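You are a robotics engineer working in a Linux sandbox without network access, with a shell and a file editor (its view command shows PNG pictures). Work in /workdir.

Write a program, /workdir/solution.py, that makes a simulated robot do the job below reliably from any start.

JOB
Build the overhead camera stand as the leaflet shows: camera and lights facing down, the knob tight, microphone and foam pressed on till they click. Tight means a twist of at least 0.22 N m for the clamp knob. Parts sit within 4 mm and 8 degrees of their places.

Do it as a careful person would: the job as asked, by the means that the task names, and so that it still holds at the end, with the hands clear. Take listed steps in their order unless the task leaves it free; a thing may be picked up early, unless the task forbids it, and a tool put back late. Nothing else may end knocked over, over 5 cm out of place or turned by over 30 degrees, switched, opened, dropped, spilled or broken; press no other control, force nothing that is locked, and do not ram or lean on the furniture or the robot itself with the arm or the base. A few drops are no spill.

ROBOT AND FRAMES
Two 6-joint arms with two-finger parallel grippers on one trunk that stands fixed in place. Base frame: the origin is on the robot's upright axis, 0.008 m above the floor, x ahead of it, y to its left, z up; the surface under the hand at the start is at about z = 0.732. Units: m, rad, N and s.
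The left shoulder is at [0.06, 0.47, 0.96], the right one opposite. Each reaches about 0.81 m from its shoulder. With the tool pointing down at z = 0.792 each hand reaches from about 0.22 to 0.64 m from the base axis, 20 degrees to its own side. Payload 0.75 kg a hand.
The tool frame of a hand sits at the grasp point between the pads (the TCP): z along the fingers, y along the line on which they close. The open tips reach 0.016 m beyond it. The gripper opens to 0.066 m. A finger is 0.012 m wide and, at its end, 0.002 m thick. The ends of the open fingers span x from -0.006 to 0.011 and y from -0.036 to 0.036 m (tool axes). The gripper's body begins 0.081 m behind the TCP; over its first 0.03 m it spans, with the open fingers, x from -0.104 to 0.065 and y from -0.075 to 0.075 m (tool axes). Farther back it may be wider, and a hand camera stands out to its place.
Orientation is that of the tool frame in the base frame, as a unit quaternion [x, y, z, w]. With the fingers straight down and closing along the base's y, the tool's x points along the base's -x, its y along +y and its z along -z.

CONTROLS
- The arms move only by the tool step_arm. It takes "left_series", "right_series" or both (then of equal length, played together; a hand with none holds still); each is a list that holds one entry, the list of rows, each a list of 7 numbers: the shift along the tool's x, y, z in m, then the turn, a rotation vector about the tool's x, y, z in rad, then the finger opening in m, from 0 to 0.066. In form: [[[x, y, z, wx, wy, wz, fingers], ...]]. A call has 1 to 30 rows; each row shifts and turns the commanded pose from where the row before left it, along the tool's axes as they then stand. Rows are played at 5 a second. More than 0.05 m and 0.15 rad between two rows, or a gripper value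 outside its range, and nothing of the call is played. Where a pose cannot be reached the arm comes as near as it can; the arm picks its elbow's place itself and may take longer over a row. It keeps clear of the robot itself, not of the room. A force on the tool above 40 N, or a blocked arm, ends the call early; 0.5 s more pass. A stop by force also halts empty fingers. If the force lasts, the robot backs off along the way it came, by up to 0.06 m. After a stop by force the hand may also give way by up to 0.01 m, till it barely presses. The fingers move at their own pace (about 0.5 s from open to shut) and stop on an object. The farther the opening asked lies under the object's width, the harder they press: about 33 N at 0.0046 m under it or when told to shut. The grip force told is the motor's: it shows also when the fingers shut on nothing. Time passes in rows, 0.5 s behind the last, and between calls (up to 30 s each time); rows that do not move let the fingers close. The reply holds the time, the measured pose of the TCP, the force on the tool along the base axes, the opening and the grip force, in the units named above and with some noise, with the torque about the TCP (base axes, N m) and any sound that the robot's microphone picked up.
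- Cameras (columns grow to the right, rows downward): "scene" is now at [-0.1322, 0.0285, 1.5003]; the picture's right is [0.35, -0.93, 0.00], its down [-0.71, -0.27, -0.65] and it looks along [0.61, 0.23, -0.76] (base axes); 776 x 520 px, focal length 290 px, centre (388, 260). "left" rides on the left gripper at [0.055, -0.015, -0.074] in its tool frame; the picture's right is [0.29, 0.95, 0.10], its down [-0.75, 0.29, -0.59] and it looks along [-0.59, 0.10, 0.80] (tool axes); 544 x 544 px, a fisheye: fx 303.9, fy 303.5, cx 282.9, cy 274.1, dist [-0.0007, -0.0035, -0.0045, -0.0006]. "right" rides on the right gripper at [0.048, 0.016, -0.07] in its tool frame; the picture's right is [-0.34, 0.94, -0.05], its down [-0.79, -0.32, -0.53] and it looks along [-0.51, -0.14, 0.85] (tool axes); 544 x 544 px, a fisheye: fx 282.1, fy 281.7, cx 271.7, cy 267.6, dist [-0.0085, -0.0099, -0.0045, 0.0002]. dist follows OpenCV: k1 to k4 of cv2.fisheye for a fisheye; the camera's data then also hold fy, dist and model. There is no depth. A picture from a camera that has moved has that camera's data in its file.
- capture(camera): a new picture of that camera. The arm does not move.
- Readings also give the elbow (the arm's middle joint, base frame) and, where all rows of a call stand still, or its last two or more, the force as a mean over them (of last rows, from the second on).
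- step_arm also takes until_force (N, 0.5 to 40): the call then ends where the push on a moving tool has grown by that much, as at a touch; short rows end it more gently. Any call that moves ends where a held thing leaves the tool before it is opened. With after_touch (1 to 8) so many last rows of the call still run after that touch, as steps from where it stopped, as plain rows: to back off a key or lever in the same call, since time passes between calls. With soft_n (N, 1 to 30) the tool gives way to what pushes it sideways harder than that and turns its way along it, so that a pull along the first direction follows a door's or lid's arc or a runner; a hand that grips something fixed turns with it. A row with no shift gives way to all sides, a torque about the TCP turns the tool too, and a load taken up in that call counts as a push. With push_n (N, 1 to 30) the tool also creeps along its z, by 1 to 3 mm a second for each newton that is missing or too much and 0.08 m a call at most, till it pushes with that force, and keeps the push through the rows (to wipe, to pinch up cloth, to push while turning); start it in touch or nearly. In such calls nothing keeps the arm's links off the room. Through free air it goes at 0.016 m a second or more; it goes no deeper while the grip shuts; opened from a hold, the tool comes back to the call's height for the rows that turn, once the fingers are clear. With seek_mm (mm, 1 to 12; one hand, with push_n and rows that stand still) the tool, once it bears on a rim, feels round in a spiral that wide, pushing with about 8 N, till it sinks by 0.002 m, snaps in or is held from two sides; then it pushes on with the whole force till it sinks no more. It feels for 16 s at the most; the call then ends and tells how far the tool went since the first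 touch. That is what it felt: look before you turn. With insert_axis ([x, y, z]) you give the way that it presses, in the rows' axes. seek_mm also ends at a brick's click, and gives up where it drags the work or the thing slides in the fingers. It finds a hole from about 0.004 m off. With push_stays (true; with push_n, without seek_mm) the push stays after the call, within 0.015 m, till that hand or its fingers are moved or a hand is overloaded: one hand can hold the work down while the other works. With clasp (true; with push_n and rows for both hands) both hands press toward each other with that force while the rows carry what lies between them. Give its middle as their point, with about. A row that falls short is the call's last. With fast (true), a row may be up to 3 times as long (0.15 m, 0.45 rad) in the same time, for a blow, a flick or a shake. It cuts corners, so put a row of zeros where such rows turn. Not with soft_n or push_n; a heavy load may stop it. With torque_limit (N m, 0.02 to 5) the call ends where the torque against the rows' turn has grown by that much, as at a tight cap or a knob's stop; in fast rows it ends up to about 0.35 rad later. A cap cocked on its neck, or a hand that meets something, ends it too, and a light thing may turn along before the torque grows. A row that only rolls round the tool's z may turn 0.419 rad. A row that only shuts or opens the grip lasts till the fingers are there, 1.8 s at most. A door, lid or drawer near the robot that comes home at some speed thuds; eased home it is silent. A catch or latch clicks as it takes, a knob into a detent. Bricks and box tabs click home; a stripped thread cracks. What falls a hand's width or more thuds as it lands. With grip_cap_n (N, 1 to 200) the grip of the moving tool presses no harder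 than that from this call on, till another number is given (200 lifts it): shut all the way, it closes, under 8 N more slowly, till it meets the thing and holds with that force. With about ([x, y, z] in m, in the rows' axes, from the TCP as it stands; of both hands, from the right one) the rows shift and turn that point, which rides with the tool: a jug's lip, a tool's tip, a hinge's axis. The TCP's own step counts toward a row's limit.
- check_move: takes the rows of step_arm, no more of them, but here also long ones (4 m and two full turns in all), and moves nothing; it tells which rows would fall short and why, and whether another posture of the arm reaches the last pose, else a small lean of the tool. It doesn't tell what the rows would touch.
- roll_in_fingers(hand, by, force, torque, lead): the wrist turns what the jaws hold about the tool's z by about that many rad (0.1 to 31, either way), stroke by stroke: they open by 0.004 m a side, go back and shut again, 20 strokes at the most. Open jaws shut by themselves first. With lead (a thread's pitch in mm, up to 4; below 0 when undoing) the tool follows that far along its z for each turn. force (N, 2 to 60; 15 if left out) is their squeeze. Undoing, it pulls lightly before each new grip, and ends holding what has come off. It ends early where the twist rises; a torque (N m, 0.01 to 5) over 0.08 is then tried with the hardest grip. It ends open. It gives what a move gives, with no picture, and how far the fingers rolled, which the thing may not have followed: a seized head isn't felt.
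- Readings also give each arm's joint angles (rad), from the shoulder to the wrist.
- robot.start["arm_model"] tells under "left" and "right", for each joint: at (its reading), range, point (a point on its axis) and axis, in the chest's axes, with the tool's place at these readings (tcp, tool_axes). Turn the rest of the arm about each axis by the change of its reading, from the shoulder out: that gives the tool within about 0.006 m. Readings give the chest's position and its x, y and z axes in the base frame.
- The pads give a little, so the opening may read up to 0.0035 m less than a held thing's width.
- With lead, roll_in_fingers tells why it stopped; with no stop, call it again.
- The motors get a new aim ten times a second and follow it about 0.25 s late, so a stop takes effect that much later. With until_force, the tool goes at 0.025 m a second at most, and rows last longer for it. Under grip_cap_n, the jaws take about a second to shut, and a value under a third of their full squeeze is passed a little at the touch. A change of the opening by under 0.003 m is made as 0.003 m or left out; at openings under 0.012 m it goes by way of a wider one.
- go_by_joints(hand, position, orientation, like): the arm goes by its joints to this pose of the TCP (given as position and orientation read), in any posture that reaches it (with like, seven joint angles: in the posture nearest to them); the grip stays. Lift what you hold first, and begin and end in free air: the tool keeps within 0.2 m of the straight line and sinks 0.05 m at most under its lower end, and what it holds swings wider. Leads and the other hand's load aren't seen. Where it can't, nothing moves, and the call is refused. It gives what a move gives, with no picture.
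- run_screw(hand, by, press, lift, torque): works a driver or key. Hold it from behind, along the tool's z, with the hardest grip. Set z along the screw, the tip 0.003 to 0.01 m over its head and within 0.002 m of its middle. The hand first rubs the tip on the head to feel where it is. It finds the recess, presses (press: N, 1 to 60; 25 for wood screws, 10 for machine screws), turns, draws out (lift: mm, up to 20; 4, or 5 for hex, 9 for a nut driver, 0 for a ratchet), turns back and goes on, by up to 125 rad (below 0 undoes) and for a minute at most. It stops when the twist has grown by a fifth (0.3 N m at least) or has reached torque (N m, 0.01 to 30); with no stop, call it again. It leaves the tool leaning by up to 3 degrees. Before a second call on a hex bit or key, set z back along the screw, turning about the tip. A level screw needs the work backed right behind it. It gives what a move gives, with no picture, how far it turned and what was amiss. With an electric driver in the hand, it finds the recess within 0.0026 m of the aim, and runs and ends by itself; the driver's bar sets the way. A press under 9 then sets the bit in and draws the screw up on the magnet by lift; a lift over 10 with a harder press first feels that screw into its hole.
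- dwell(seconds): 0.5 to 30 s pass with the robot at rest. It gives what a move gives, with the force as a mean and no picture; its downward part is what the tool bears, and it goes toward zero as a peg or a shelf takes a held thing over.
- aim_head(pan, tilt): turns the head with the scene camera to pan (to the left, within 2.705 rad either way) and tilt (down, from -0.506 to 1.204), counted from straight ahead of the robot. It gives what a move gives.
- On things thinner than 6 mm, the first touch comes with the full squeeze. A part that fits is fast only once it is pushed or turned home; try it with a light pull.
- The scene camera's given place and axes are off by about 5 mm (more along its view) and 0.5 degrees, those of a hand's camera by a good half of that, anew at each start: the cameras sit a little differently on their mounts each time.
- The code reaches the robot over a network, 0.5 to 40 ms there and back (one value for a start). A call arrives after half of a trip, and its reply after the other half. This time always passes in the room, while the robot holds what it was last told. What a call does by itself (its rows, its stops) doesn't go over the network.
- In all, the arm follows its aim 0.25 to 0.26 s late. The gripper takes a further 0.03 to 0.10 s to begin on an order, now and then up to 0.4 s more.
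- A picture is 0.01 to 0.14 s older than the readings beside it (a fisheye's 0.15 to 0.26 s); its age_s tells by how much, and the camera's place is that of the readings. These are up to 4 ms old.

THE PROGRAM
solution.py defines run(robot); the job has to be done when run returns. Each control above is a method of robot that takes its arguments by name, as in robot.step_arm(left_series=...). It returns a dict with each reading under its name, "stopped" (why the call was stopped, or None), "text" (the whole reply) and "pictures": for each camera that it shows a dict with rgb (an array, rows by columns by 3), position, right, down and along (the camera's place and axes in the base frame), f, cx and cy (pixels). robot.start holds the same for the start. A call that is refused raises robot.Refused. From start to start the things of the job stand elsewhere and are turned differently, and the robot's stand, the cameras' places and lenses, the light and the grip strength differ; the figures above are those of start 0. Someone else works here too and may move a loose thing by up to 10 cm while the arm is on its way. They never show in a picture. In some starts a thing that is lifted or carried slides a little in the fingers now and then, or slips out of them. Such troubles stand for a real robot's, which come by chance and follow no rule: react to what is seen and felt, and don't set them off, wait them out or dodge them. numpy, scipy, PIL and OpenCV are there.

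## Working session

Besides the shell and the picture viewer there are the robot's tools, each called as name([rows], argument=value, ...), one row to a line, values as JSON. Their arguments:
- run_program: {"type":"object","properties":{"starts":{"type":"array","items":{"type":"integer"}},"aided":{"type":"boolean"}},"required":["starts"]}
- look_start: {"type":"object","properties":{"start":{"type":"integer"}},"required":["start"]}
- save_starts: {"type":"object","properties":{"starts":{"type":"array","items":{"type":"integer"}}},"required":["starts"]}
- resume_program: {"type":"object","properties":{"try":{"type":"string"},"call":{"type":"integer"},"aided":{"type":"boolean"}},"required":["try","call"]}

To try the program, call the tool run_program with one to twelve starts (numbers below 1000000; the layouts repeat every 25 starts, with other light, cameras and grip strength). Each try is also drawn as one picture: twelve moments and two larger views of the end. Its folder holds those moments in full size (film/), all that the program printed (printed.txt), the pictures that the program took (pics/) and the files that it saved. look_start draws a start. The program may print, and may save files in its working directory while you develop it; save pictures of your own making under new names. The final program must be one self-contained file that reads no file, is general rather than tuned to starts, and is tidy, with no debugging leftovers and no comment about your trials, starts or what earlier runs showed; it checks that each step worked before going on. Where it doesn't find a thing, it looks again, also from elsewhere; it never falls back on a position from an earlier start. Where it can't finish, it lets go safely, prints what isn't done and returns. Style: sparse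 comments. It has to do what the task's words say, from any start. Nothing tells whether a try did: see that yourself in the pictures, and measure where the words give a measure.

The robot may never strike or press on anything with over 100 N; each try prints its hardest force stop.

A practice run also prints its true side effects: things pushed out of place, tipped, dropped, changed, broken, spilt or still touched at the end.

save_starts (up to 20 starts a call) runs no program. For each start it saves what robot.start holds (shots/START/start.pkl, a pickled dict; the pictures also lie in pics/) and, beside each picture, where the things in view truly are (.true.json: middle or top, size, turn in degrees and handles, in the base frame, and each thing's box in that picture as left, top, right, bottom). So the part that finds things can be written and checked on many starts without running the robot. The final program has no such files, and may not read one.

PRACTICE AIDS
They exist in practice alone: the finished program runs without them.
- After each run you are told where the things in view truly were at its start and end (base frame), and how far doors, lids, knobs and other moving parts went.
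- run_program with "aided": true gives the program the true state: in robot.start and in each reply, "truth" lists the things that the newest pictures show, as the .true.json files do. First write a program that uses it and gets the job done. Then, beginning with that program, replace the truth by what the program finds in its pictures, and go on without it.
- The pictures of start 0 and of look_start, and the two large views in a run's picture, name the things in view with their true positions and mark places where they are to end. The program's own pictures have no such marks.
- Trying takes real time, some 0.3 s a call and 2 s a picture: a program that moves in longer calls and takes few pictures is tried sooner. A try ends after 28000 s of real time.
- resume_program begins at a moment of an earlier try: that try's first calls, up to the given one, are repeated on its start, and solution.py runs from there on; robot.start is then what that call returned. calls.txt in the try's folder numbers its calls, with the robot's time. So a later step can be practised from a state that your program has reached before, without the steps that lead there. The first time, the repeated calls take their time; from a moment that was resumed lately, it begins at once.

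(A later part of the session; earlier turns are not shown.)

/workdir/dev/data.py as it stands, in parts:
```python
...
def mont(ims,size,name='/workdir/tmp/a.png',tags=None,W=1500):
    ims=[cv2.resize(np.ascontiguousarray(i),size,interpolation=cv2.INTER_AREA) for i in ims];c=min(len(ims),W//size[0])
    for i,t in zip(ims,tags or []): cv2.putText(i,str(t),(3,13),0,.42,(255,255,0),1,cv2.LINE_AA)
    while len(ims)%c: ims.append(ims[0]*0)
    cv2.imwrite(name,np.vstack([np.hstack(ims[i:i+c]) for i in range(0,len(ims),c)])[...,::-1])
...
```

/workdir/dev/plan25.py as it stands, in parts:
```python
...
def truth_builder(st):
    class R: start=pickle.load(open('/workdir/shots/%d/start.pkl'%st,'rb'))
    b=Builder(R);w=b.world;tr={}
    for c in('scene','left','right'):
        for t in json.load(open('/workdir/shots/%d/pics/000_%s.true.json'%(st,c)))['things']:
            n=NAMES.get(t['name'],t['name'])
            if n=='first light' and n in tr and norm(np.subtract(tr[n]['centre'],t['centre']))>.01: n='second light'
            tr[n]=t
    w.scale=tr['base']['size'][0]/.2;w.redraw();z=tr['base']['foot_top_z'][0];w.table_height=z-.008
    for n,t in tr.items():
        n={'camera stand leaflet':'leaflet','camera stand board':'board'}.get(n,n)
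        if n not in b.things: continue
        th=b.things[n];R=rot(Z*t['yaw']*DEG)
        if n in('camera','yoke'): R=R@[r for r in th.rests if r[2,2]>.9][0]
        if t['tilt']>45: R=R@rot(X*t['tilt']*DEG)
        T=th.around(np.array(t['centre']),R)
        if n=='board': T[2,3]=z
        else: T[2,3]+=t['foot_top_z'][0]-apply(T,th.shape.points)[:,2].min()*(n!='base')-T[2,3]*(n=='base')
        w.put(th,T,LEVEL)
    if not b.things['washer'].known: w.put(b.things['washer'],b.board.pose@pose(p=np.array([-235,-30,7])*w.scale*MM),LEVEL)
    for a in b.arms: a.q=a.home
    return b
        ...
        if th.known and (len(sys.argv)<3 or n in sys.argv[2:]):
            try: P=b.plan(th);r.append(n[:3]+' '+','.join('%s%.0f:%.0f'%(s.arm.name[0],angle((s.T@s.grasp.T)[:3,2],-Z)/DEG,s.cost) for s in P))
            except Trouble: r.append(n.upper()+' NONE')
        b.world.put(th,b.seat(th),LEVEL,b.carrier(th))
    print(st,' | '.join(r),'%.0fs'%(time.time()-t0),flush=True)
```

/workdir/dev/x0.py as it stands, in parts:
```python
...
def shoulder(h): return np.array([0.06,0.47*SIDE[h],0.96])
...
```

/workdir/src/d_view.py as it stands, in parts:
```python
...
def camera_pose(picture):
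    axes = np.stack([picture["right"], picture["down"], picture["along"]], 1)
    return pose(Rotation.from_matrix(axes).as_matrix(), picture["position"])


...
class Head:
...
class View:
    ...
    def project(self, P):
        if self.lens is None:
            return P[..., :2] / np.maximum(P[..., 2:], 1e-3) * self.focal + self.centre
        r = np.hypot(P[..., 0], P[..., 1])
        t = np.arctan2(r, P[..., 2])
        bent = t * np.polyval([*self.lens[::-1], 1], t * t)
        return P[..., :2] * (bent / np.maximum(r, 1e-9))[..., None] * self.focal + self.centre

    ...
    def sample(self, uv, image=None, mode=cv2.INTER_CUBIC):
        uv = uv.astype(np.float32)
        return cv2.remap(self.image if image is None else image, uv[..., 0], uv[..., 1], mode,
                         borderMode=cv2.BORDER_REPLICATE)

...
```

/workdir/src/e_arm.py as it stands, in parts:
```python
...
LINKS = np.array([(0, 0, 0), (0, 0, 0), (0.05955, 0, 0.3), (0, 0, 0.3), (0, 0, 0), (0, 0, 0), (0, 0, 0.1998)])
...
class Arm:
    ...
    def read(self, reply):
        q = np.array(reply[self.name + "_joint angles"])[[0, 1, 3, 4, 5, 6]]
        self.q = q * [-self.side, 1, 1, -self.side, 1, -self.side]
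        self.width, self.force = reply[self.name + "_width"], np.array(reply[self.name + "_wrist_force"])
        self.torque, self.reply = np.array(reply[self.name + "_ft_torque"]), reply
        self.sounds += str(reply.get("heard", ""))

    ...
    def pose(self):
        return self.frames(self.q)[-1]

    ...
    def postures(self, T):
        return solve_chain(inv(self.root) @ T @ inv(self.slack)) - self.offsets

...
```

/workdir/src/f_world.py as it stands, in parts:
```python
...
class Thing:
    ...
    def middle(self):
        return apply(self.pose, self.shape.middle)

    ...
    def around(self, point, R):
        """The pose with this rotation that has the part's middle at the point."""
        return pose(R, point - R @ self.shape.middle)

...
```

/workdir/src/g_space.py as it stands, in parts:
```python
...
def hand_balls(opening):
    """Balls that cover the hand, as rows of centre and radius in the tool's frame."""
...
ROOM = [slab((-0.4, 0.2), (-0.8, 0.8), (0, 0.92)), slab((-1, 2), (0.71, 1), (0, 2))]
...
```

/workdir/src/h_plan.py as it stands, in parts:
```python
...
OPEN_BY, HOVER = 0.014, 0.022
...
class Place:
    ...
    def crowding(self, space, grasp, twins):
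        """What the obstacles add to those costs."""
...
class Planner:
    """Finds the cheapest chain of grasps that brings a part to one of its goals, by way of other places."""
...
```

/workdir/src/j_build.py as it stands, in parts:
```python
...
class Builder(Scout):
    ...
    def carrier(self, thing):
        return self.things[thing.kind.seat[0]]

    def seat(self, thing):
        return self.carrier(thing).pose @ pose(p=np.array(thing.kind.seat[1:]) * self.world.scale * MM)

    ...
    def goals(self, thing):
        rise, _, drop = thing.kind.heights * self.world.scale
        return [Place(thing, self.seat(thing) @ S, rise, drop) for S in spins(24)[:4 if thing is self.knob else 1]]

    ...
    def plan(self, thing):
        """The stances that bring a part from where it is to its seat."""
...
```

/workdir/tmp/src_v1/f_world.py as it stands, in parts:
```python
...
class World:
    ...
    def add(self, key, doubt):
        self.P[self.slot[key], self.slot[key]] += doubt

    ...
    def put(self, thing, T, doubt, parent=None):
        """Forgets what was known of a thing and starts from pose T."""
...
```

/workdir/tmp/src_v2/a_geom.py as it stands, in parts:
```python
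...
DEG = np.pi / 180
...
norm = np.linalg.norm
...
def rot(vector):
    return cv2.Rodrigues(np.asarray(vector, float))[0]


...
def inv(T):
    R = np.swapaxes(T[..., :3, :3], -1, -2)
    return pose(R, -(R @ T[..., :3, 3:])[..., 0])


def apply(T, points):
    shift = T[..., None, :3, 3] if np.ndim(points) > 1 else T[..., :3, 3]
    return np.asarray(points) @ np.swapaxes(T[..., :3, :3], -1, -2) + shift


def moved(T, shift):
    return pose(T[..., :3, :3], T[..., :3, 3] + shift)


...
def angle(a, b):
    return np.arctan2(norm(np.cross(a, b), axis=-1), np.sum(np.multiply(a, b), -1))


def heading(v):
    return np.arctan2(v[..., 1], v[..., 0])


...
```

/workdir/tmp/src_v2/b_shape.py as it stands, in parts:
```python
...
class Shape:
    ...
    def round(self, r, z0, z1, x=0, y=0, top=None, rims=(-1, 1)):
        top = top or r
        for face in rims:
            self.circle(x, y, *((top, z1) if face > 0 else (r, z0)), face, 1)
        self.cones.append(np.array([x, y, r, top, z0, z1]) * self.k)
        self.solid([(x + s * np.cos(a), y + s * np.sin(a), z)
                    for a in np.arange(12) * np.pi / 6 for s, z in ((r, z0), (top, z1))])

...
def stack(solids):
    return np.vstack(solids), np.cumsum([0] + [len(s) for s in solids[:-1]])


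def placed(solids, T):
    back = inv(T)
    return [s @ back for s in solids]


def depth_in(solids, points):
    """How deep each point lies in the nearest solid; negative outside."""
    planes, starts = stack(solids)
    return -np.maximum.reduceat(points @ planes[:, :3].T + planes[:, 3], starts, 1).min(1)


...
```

```bash
cd /workdir && python3 - <<'EOF'
p='dev/plan25.py';s=open(p).read()
s=s.replace("        T=th.around(","        if n=='post': R=rot(Z*(byaw+90)*DEG)@rot(X*90*DEG)\n        T=th.around(")
s=s.replace("    w.scale=tr['base']","    tr.setdefault('camera stand board',dict(centre=np.add(tr['post']['centre'],[-.07,0,0]),yaw=-90,tilt=0));byaw=tr['camera stand board']['yaw']\n    w.scale=tr['base']")
s=s.replace("except Trouble: r.append(n.upper()+' NONE')","""except Trouble:
                p=Planner(b.world,th,b.goals(th));o=[]
                for k in(0,-1):
                    for a in b.arms:
                        H=[h for h,(x,g) in enumerate(p.holds) if x is a and np.isfinite(p.best[k,h])]
                        o.append('%d/%d'%(sum(np.isfinite(p.places[k].crowding(p.spaces[a],p.holds[h][1],np.flatnonzero(np.isfinite(p.tables[k][h]).any(1)))).any() for h in H),len(H)))
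                r.append(n.upper()+' goal %s %s start %s %s'%tuple(o))""")
s=s.replace("P=b.plan(th);r.append(","P=b.plan(th);(len(P)>4 or max(s.cost for s in P)>6) and r.append(").replace("print(st,","print(st,'yaw %.0f'%(heading(b.base.pose[:3,0])/DEG),b.base.pose[:2,3],")
open(p,'w').write(s)
EOF
cat > dev/p25.sh <<'EOF'
cd /workdir;(python3 dev/plan25.py "range(0,25,2)" "$@" > tmp/p0.txt 2>&1 &  python3 dev/plan25.py "range(1,25,2)" "$@" > tmp/p1.txt 2>&1; wait); sort -n tmp/p0.txt tmp/p1.txt
EOF
bash dev/p25.sh
```

```text
0 yaw -92 [0.41 0.09] SPACER goal 42/48 24/30 start 0/16 0/0 | CAMERA goal 55/72 19/33 start 0/0 13/34 13s
1 yaw 146 [ 0.42 -0.02] POST goal 25/31 28/31 start 0/0 0/0 | BATTERY goal 0/34 0/18 start 0/0 3/32 | SECOND LIGHT goal 0/18 12/18 start 16/17 0/0 | MICROPHONE goal 18/22 7/20 start 0/0 13/18 19s
2 yaw -96 [0.49 0.04] BOOM goal 23/25 10/12 start 0/12 0/48 | BATTERY goal 0/24 0/29 start 0/0 29/34 5s
3 yaw -105 [ 0.54 -0.05] POST goal 23/24 29/30 start 0/0 0/0 | BATTERY goal 0/0 1/34 start 0/0 13/34 5s
4 yaw -91 [0.49 0.03] POST goal 29/31 26/29 start 0/0 0/0 | bat r45:3,r45:3,r30:2,r60:6 | mic r15:1,r75:9 3s
5 yaw -95 [0.55 0.02] POST goal 27/29 26/27 start 0/0 0/0 | yok l15:1,l15:0,l22:3,l23:1,l45:3,l45:3 | wei l45:3,l45:3,r21:2,r75:8 7s
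6 yaw -86 [0.56 0.04] POST goal 28/29 4/4 start 0/0 0/0 | BOOM goal 13/16 0/0 start 0/0 19/40 | BATTERY goal 0/0 0/8 start 0/0 0/0 | wei r45:6,r47:3,l33:4,l75:7 9s
7 yaw -149 [0.43 0.07] BATTERY goal 0/29 0/32 start 0/0 8/12 | mic l24:2,l68:7 4s
8 yaw -88 [0.49 0.14] BATTERY goal 0/34 0/0 start 0/0 28/34 | sec l11:0,l43:3,r28:1,r28:1,l39:2,l23:1 10s
9 yaw -96 [ 0.53 -0.01] POST goal 27/29 27/29 start 0/0 0/0 | mic r38:7,r52:5 9s
10 yaw -175 [ 0.44 -0.08] POST goal 27/29 28/31 start 0/0 0/0 | BATTERY goal 0/13 0/34 start 0/0 27/34 | WEIGHT goal 0/26 48/48 start 30/34 0/0 | mic r9:1,r83:8 15s
11 yaw -97 [ 0.46 -0.02] BATTERY goal 0/7 1/34 start 0/0 27/34 | FOAM goal 20/20 22/22 start 0/22 0/34 6s
12 yaw -94 [0.44 0.11] BOOM goal 40/42 9/11 start 0/0 0/66 | CAMERA goal 56/68 12/18 start 0/0 19/34 | MICROPHONE goal 21/25 12/16 start 0/0 0/30 16s
13 yaw -97 [ 0.43 -0.03] BATTERY goal 0/8 1/34 start 0/0 24/34 | WEIGHT goal 26/32 38/38 start 0/34 0/24 15s
14 yaw -82 [0.48 0.09] boo r45:2,r45:4,r38:2,r38:4,l45:4,l45:7,l45:3,l45:2 | bat r0:0,r0:0,r45:2,r45:2,r30:2,r60:6 | WEIGHT goal 38/38 0/22 start 10/34 2/28 9s
15 yaw -97 [0.45 0.07] pos l0:4,l90:8 | bat r0:0,r0:1,r52:5,r38:4,r30:4,r60:6 | cam r46:3,r46:7,l46:5,l30:1 8s
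16 yaw -79 [0.46 0.08] BATTERY goal 0/32 0/22 start 5/10 28/34 5s
17 yaw -95 [0.52 0.06] POST goal 29/31 24/24 start 0/0 0/0 | mic r8:1,r82:9 4s
18 yaw -86 [0.5  0.16] BATTERY goal 0/34 0/0 start 0/0 2/3 | cam r52:5,r67:7 | MICROPHONE goal 21/25 2/12 start 0/0 2/24 7s
19 yaw -98 [ 0.53 -0.02] POST goal 26/28 28/30 start 0/0 0/0 | boo r30:1,r30:4,l38:4,l38:2,r38:5,r38:2 | BATTERY goal 0/0 1/32 start 0/0 0/14 | wei r60:8,r60:4 | mic r17:2,r82:9 7s
20 yaw -94 [ 0.55 -0.03] POST goal 19/19 28/29 start 0/0 0/0 | bat r60:6,r60:7 | WEIGHT goal 0/20 14/26 start 30/34 0/0 9s
21 yaw -89 [0.44 0.09] WEIGHT goal 42/42 18/26 start 0/34 0/28 | cam r34:5,r34:3,r38:2,r38:2,r27:5,r27:2,r47:3,r45:4 | mic r24:1,r68:6 | FOAM goal 25/25 18/18 start 0/6 0/0 17s
22 yaw -1 [0.46 0.16] POST goal 28/31 5/5 start 0/0 0/0 | BATTERY goal 0/34 0/0 start 0/0 31/34 6s
23 yaw -94 [0.45 0.01] KNOB goal 39/40 37/38 start 0/13 0/0 | BATTERY goal 0/20 1/34 start 0/0 29/34 | FOAM goal 22/22 22/22 start 0/0 3/15 8s
24 yaw 78 [ 0.35 -0.07] BATTERY goal 1/34 0/34 start 0/0 25/30 10s
```

```bash
cd /workdir && cat > dev/an25.py <<'EOF'
__name__='x';exec(open('/workdir/dev/plan25.py').read())
ims=[]
for st in range(25):
    b=truth_builder(st);r=[]
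    for n,t in b.things.items():
        if t.kind.seat and t.known: r.append((min(norm((t.middle-a.shoulder[:3,3])[:2]) for a in b.arms),n))
    print(st,'board %.0f'%(heading(b.board.pose[:3,0])/DEG),'post',b.things['post'].middle[:2],' '.join('%s %.0f'%(n[:4],d*100) for d,n in sorted(r)[::-1] if d>.65))
    p=b.robot.start['pictures']['scene'];h=Head();h.mount=camera_pose(p);v=View(p,h)
    G=np.stack(np.meshgrid(np.linspace(.82,.2,186),np.linspace(.62,-.62,372),b.world.table_height+.015,indexing='ij'),-1)[:,:,0]
    im=v.sample(v.project(apply(inv(v.pose),G.reshape(-1,3)).reshape(G.shape))).clip(0,255).astype('u1')
    for a in b.arms:
        for d in(.57,.72): im[abs(norm(G[...,:2]-a.shoulder[:2,3],axis=-1)-d)<.0012]=(0,255,255)
    ims.append(im)
mont(ims[1:],(372,186),tags=list(range(1,25)))
EOF
python3 dev/an25.py
```

```text
0 board -90 post [0.53 0.06] spac 68
1 board -98 post [0.62 0.03] post 72
2 board -86 post [0.57 0.07] post 65
3 board -97 post [ 0.65 -0.08] post 71 yoke 67
4 board -91 post [0.57 0.01] post 69
5 board -95 post [0.64 0.  ] post 75
6 board -89 post [0.65 0.06] batt 72 post 72
7 board -86 post [0.58 0.11] batt 66 weig 66
8 board -88 post [0.59 0.12] 
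9 board -96 post [ 0.61 -0.02] post 71
10 board -92 post [ 0.59 -0.02] post 69 knob 69
11 board -94 post [ 0.54 -0.04] 
12 board -90 post [0.53 0.08] 
13 board -96 post [ 0.55 -0.03] post 66
14 board -91 post [0.56 0.08] foam 70
15 board -88 post [0.52 0.1 ] 
16 board -88 post [0.55 0.05] 
17 board -95 post [0.61 0.02] post 71 foam 66
18 board -85 post [0.58 0.15] batt 69
19 board -92 post [ 0.61 -0.03] post 70
20 board -98 post [ 0.63 -0.05] post 71 foam 65
21 board -86 post [0.53 0.06] foam 71
22 board -92 post [0.58 0.06] post 67 foam 66
23 board -96 post [ 0.51 -0.02] knob 70
24 board -97 post [ 0.55 -0.13] 
```

View /workdir/tmp/a.png

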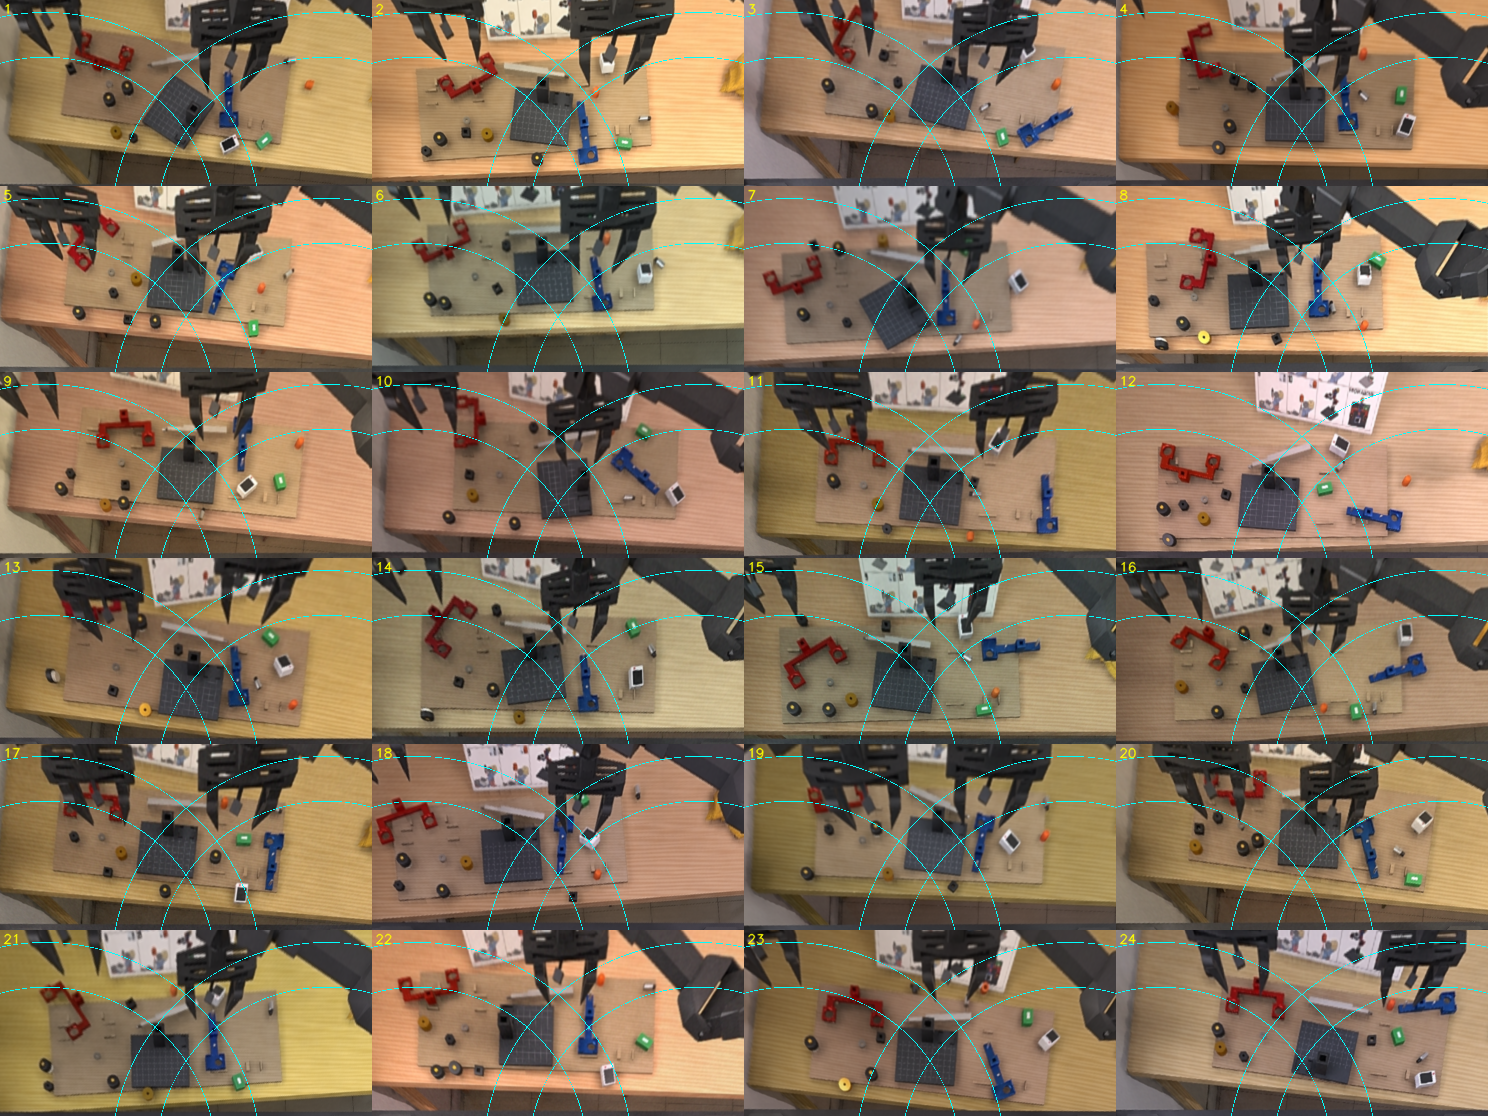

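```bash
cd /workdir && cat > dev/an26.py <<'EOF'
__name__='x';exec(open('/workdir/dev/plan25.py').read())
def stage(st,name):
    b=truth_builder(st)
    for n in sum(STEPS,[]):
        th=b.things[n]
        if n==name: return b,th
        b.world.put(th,b.seat(th),LEVEL,b.carrier(th))
def why(b,th,T,op):
    B=hand_balls(op);P=apply(T,B[:,:3]);r=[((P[:,2]-b.world.table_height-B[:,3]),'table')]
    r+=[(-depth_in(placed(t.shape.solids,t.pose),P)-B[:,3],t.name) for t in b.world.things if t.known and t is not th]+[(-depth_in(ROOM,P)-B[:,3],'room')]
    d,n=min(r,key=lambda x:x[0].min());return '%s %.1f@%s'%(n,d.min()*1e3,(B[d.argmin(),:3]*1e3).round().astype(int).tolist())
def show(st,name,k,top=4):
    b,th=stage(st,name);p=Planner(b.world,th,b.goals(th));pl=p.places[k];out=[];print(st,name,k,pl.T[:3,3])
    for h,(a,g) in enumerate(p.holds):
        T=pl.poses@g.T;d=norm(apply(T,-LINKS[6])-a.shoulder[:3,3],axis=1);lean=angle(T[:,:3,2],-Z)/DEG;c=p.tables[k][h].min(1);i=np.argmin(np.minimum(c,50)+d+100*(lean>62))
        if lean[i]<62: out.append((min(c[i],50)+d[i],'  %s w%.0f lean %.0f d %.3f cost %.1f q %s | %s | %s'%(a.name,g.width*1e3,lean[i],d[i],c[i],a.postures(T[i])[0],why(b,th,T[i],min(.066,g.width+OPEN_BY)),why(b,th,moved(T[i],(pl.rise+HOVER)*Z),g.width))))
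    for o in sorted(out)[:top]: print(o[1])
for a in eval(sys.argv[1]): show(*a)
EOF
python3 dev/an26.py "[(8,'battery',0,0),(22,'post',-1),(10,'weight',0),(13,'weight',-1),(0,'spacer',-1),(2,'boom',-1),(12,'boom',-1),(12,'microphone',-1),(1,'second light',0),(21,'foam',-1),(23,'knob',-1)]"
```

```text
8 battery 0 [0.49 0.08 0.75]
22 post -1 [0.59 0.17 0.77]
  left w19 lean 45 d 0.588 cost inf q [-0.44  1.21  0.69 -0.84  1.06 -1.61] | board 1.8@[-1, -17, 16] | base 16.7@[-5, 16, 5]
  left w19 lean 38 d 0.595 cost inf q [-0.47  1.23  0.58 -0.66  1.12 -1.77] | board 1.8@[-1, -17, 16] | base 18.0@[-5, 16, 5]
  left w19 lean 38 d 0.597 cost inf q [-0.48  1.24  0.54 -0.65  1.13  1.34] | board 1.8@[8, 17, 16] | base 19.0@[11, -16, 5]
  left w19 lean 45 d 0.598 cost inf q [-0.48  1.29  0.53 -0.81  1.09 -1.71] | base -0.6@[-86, 12, -115] | base 15.7@[-86, 12, -115]
10 weight 0 [ 0.44 -0.14  0.94]
  right w36 lean 0 d 0.544 cost 0.0 q [ 0.72  0.54  1.11  0.    1.5  -2.77] | knob -1.4@[13, -38, -10] | knob 18.2@[8, -20, 16]
  right w36 lean 0 d 0.544 cost 0.0 q [ 0.72  0.54  1.11 -0.    1.5  -2.77] | knob -1.4@[13, -38, -10] | knob 18.2@[8, -20, 16]
  right w36 lean 8 d 0.519 cost 0.1 q [ 0.74  0.44  1.28 -0.05  1.3  -2.74] | knob -0.6@[13, -38, -10] | knob 18.2@[8, -20, 16]
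  right w36 lean 8 d 0.519 cost 0.1 q [ 0.74  0.44  1.28 -0.05  1.3  -2.74] | knob -0.6@[13, -38, -10] | knob 18.2@[8, -20, 16]
13 weight -1 [0.31 0.13 0.73]
  left w38 lean 0 d 0.417 cost 0.0 q [-0.94  0.59  1.82  0.    0.73 -2.82] | board -3.1@[-1, -26, 16] | yoke 12.6@[0, 0, -130]
  left w38 lean 0 d 0.417 cost 0.0 q [-0.94  0.59  1.82 -0.    0.73 -2.82] | board -3.1@[-1, -26, 16] | yoke 12.6@[0, 0, -130]
  left w38 lean 7 d 0.391 cost 0.1 q [-0.92  0.54  1.94 -0.08  0.54 -2.73] | board -3.7@[-1, -26, 16] | board 18.3@[-1, -19, 16]
  left w38 lean 8 d 0.391 cost 0.1 q [-0.92  0.54  1.94 -0.08  0.54 -2.73] | board -3.7@[-1, -26, 16] | board 18.3@[-1, -19, 16]
0 spacer -1 [0.63 0.1  0.73]
  left w27 lean 38 d 0.563 cost 2.0 q [-0.49  1.1   0.95 -0.53  0.56 -2.3 ] | board -3.2@[-1, 22, 16] | board 18.8@[-1, 14, 16]
  left w27 lean 38 d 0.563 cost 2.0 q [-0.49  1.1   0.95 -0.53  0.56 -2.3 ] | board -3.2@[-1, 22, 16] | board 18.8@[-1, 14, 16]
  left w27 lean 38 d 0.568 cost 2.2 q [-0.49  1.11  0.91 -0.51  0.58  0.8 ] | board -3.2@[8, -22, 16] | board 18.8@[8, -14, 16]
  left w27 lean 38 d 0.568 cost 2.2 q [-0.49  1.11  0.91 -0.51  0.58  0.8 ] | board -3.2@[8, -22, 16] | board 18.8@[8, -14, 16]
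2 boom -1 [ 0.4  -0.09  0.75]
  right w27 lean 0 d 0.507 cost 0.0 q [ 0.85  0.78  1.36  0.    1.   -2.46] | board -3.7@[-1, -21, 16] | yoke 4.9@[0, 0, -130]
  right w27 lean 0 d 0.508 cost 0.0 q [0.84 0.77 1.35 0.   1.02 2.24] | board -2.4@[8, -22, 16] | yoke 3.8@[10, 42, -95]
  right w27 lean 0 d 0.512 cost 0.0 q [0.84 0.8  1.32 0.   1.02 0.67] | board -3.7@[-1, -21, 16] | yoke -6.3@[-86, 12, -115]
  right w27 lean 0 d 0.513 cost 0.0 q [ 0.85  0.79  1.32  0.    1.03 -0.89] | yoke -11.5@[-52, -12, -125] | yoke -21.3@[-52, -12, -125]
12 boom -1 [ 0.34 -0.21  0.74]
  right w27 lean 0 d 0.374 cost 0.0 q [0.74 0.48 2.01 0.   0.65 2.45] | board -1.7@[-1, -21, 16] | board 12.7@[8, 14, 16]
  right w27 lean 0 d 0.375 cost 0.0 q [ 0.76  0.47  2.    0.    0.67 -2.24] | board -1.9@[8, -22, 16] | board 19.4@[-1, -14, 16]
  right w27 lean 0 d 0.379 cost 0.0 q [ 0.76  0.49  1.98  0.    0.66 -0.67] | board -1.7@[-1, -21, 16] | board 12.7@[-1, -14, 16]
  right w27 lean 0 d 0.380 cost 0.0 q [0.74 0.48 1.98 0.   0.68 0.88] | board -1.9@[-1, 22, 16] | board 19.4@[-1, -14, 16]
12 microphone -1 [ 0.52 -0.14  0.75]
  right w17 lean 0 d 0.560 cost 0.0 q [ 0.66  0.98  0.98  0.    1.18 -1.9 ] | board -0.6@[3, -19, 11] | board 17.0@[-1, -9, 16]
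  right w17 lean 0 d 0.562 cost 0.0 q [0.65 0.99 0.96 0.   1.19 1.23] | board -0.6@[3, 19, 11] | board 17.0@[-1, 9, 16]
  right w17 lean 8 d 0.552 cost 0.1 q [ 0.71  0.95  1.05 -0.14  1.11 -1.79] | board -0.7@[4, -17, 16] | board 16.3@[-1, -9, 16]
  right w17 lean 8 d 0.554 cost 0.1 q [ 0.7   0.95  1.03 -0.14  1.12  1.33] | board -0.7@[4, 17, 16] | board 16.3@[8, 9, 16]
1 second light 0 [ 0.52 -0.01  0.91]
  right w38 lean 30 d 0.570 cost 1.0 q [0.75 0.77 0.89 0.14 0.98 2.86] | boom 4.6@[13, -39, -10] | boom 15.3@[2, -28, -2]
  right w38 lean 30 d 0.575 cost 1.1 q [ 0.8   0.79  0.84 -0.05  0.99  0.1 ] | boom 1.3@[1, 43, -19] | knob 9.0@[53, 12, -76]
  left w38 lean 30 d 0.577 cost 1.2 q [-0.84  0.81  0.81  0.14  1.01  2.85] | boom -3.5@[-12, -40, -46] | knob 15.1@[-12, 33, -66]
  right w38 lean 38 d 0.545 cost 1.4 q [0.74 0.68 1.1  0.22 0.73 2.79] | knob -4.0@[-10, -63, -95] | knob 13.6@[-12, -33, -66]
21 foam -1 [0.62 0.04 0.74]
  left w23 lean 45 d 0.569 cost 3.7 q [-0.58  1.14  0.9  -0.63  0.42 -2.3 ] | board -1.7@[-3, 22, 11] | boom 4.9@[0, 0, -165]
  left w23 lean 45 d 0.572 cost 3.8 q [-0.71  1.14  0.87  0.56  0.42 -0.74] | yoke -4.8@[0, 0, -200] | boom -24.8@[0, 0, -200]
  left w23 lean 52 d 0.558 cost 5.2 q [-0.57  1.12  1.   -1.12  0.31  1.33] | board -1.7@[9, -22, 11] | boom 16.9@[0, 0, -165]
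  left w23 lean 52 d 0.555 cost 5.3 q [-0.57  1.12  1.02 -1.19  0.31 -1.74] | board -14.8@[-86, -12, -115] | board 7.2@[-86, -12, -115]
23 knob -1 [0.62 0.04 0.73]
  left w33 lean 39 d 0.568 cost 2.9 q [-0.67  1.13  0.91  0.25  0.44 -1.89] | table -14.4@[8, 26, 16] | board 4.1@[8, 19, 16]
  left w33 lean 39 d 0.569 cost 3.0 q [-0.68  1.13  0.9   0.26  0.45  1.23] | table -14.4@[-1, -26, 16] | board 4.1@[-1, -19, 16]
  left w33 lean 40 d 0.567 cost 3.0 q [-0.63  1.12  0.92 -0.12  0.41  1.62] | table -14.6@[8, -26, 16] | board 4.2@[4, -19, 16]
  left w33 lean 40 d 0.566 cost 3.0 q [-0.62  1.12  0.92 -0.14  0.41 -1.49] | table -14.6@[-1, 26, 16] | board 4.2@[4, 19, 16]
```

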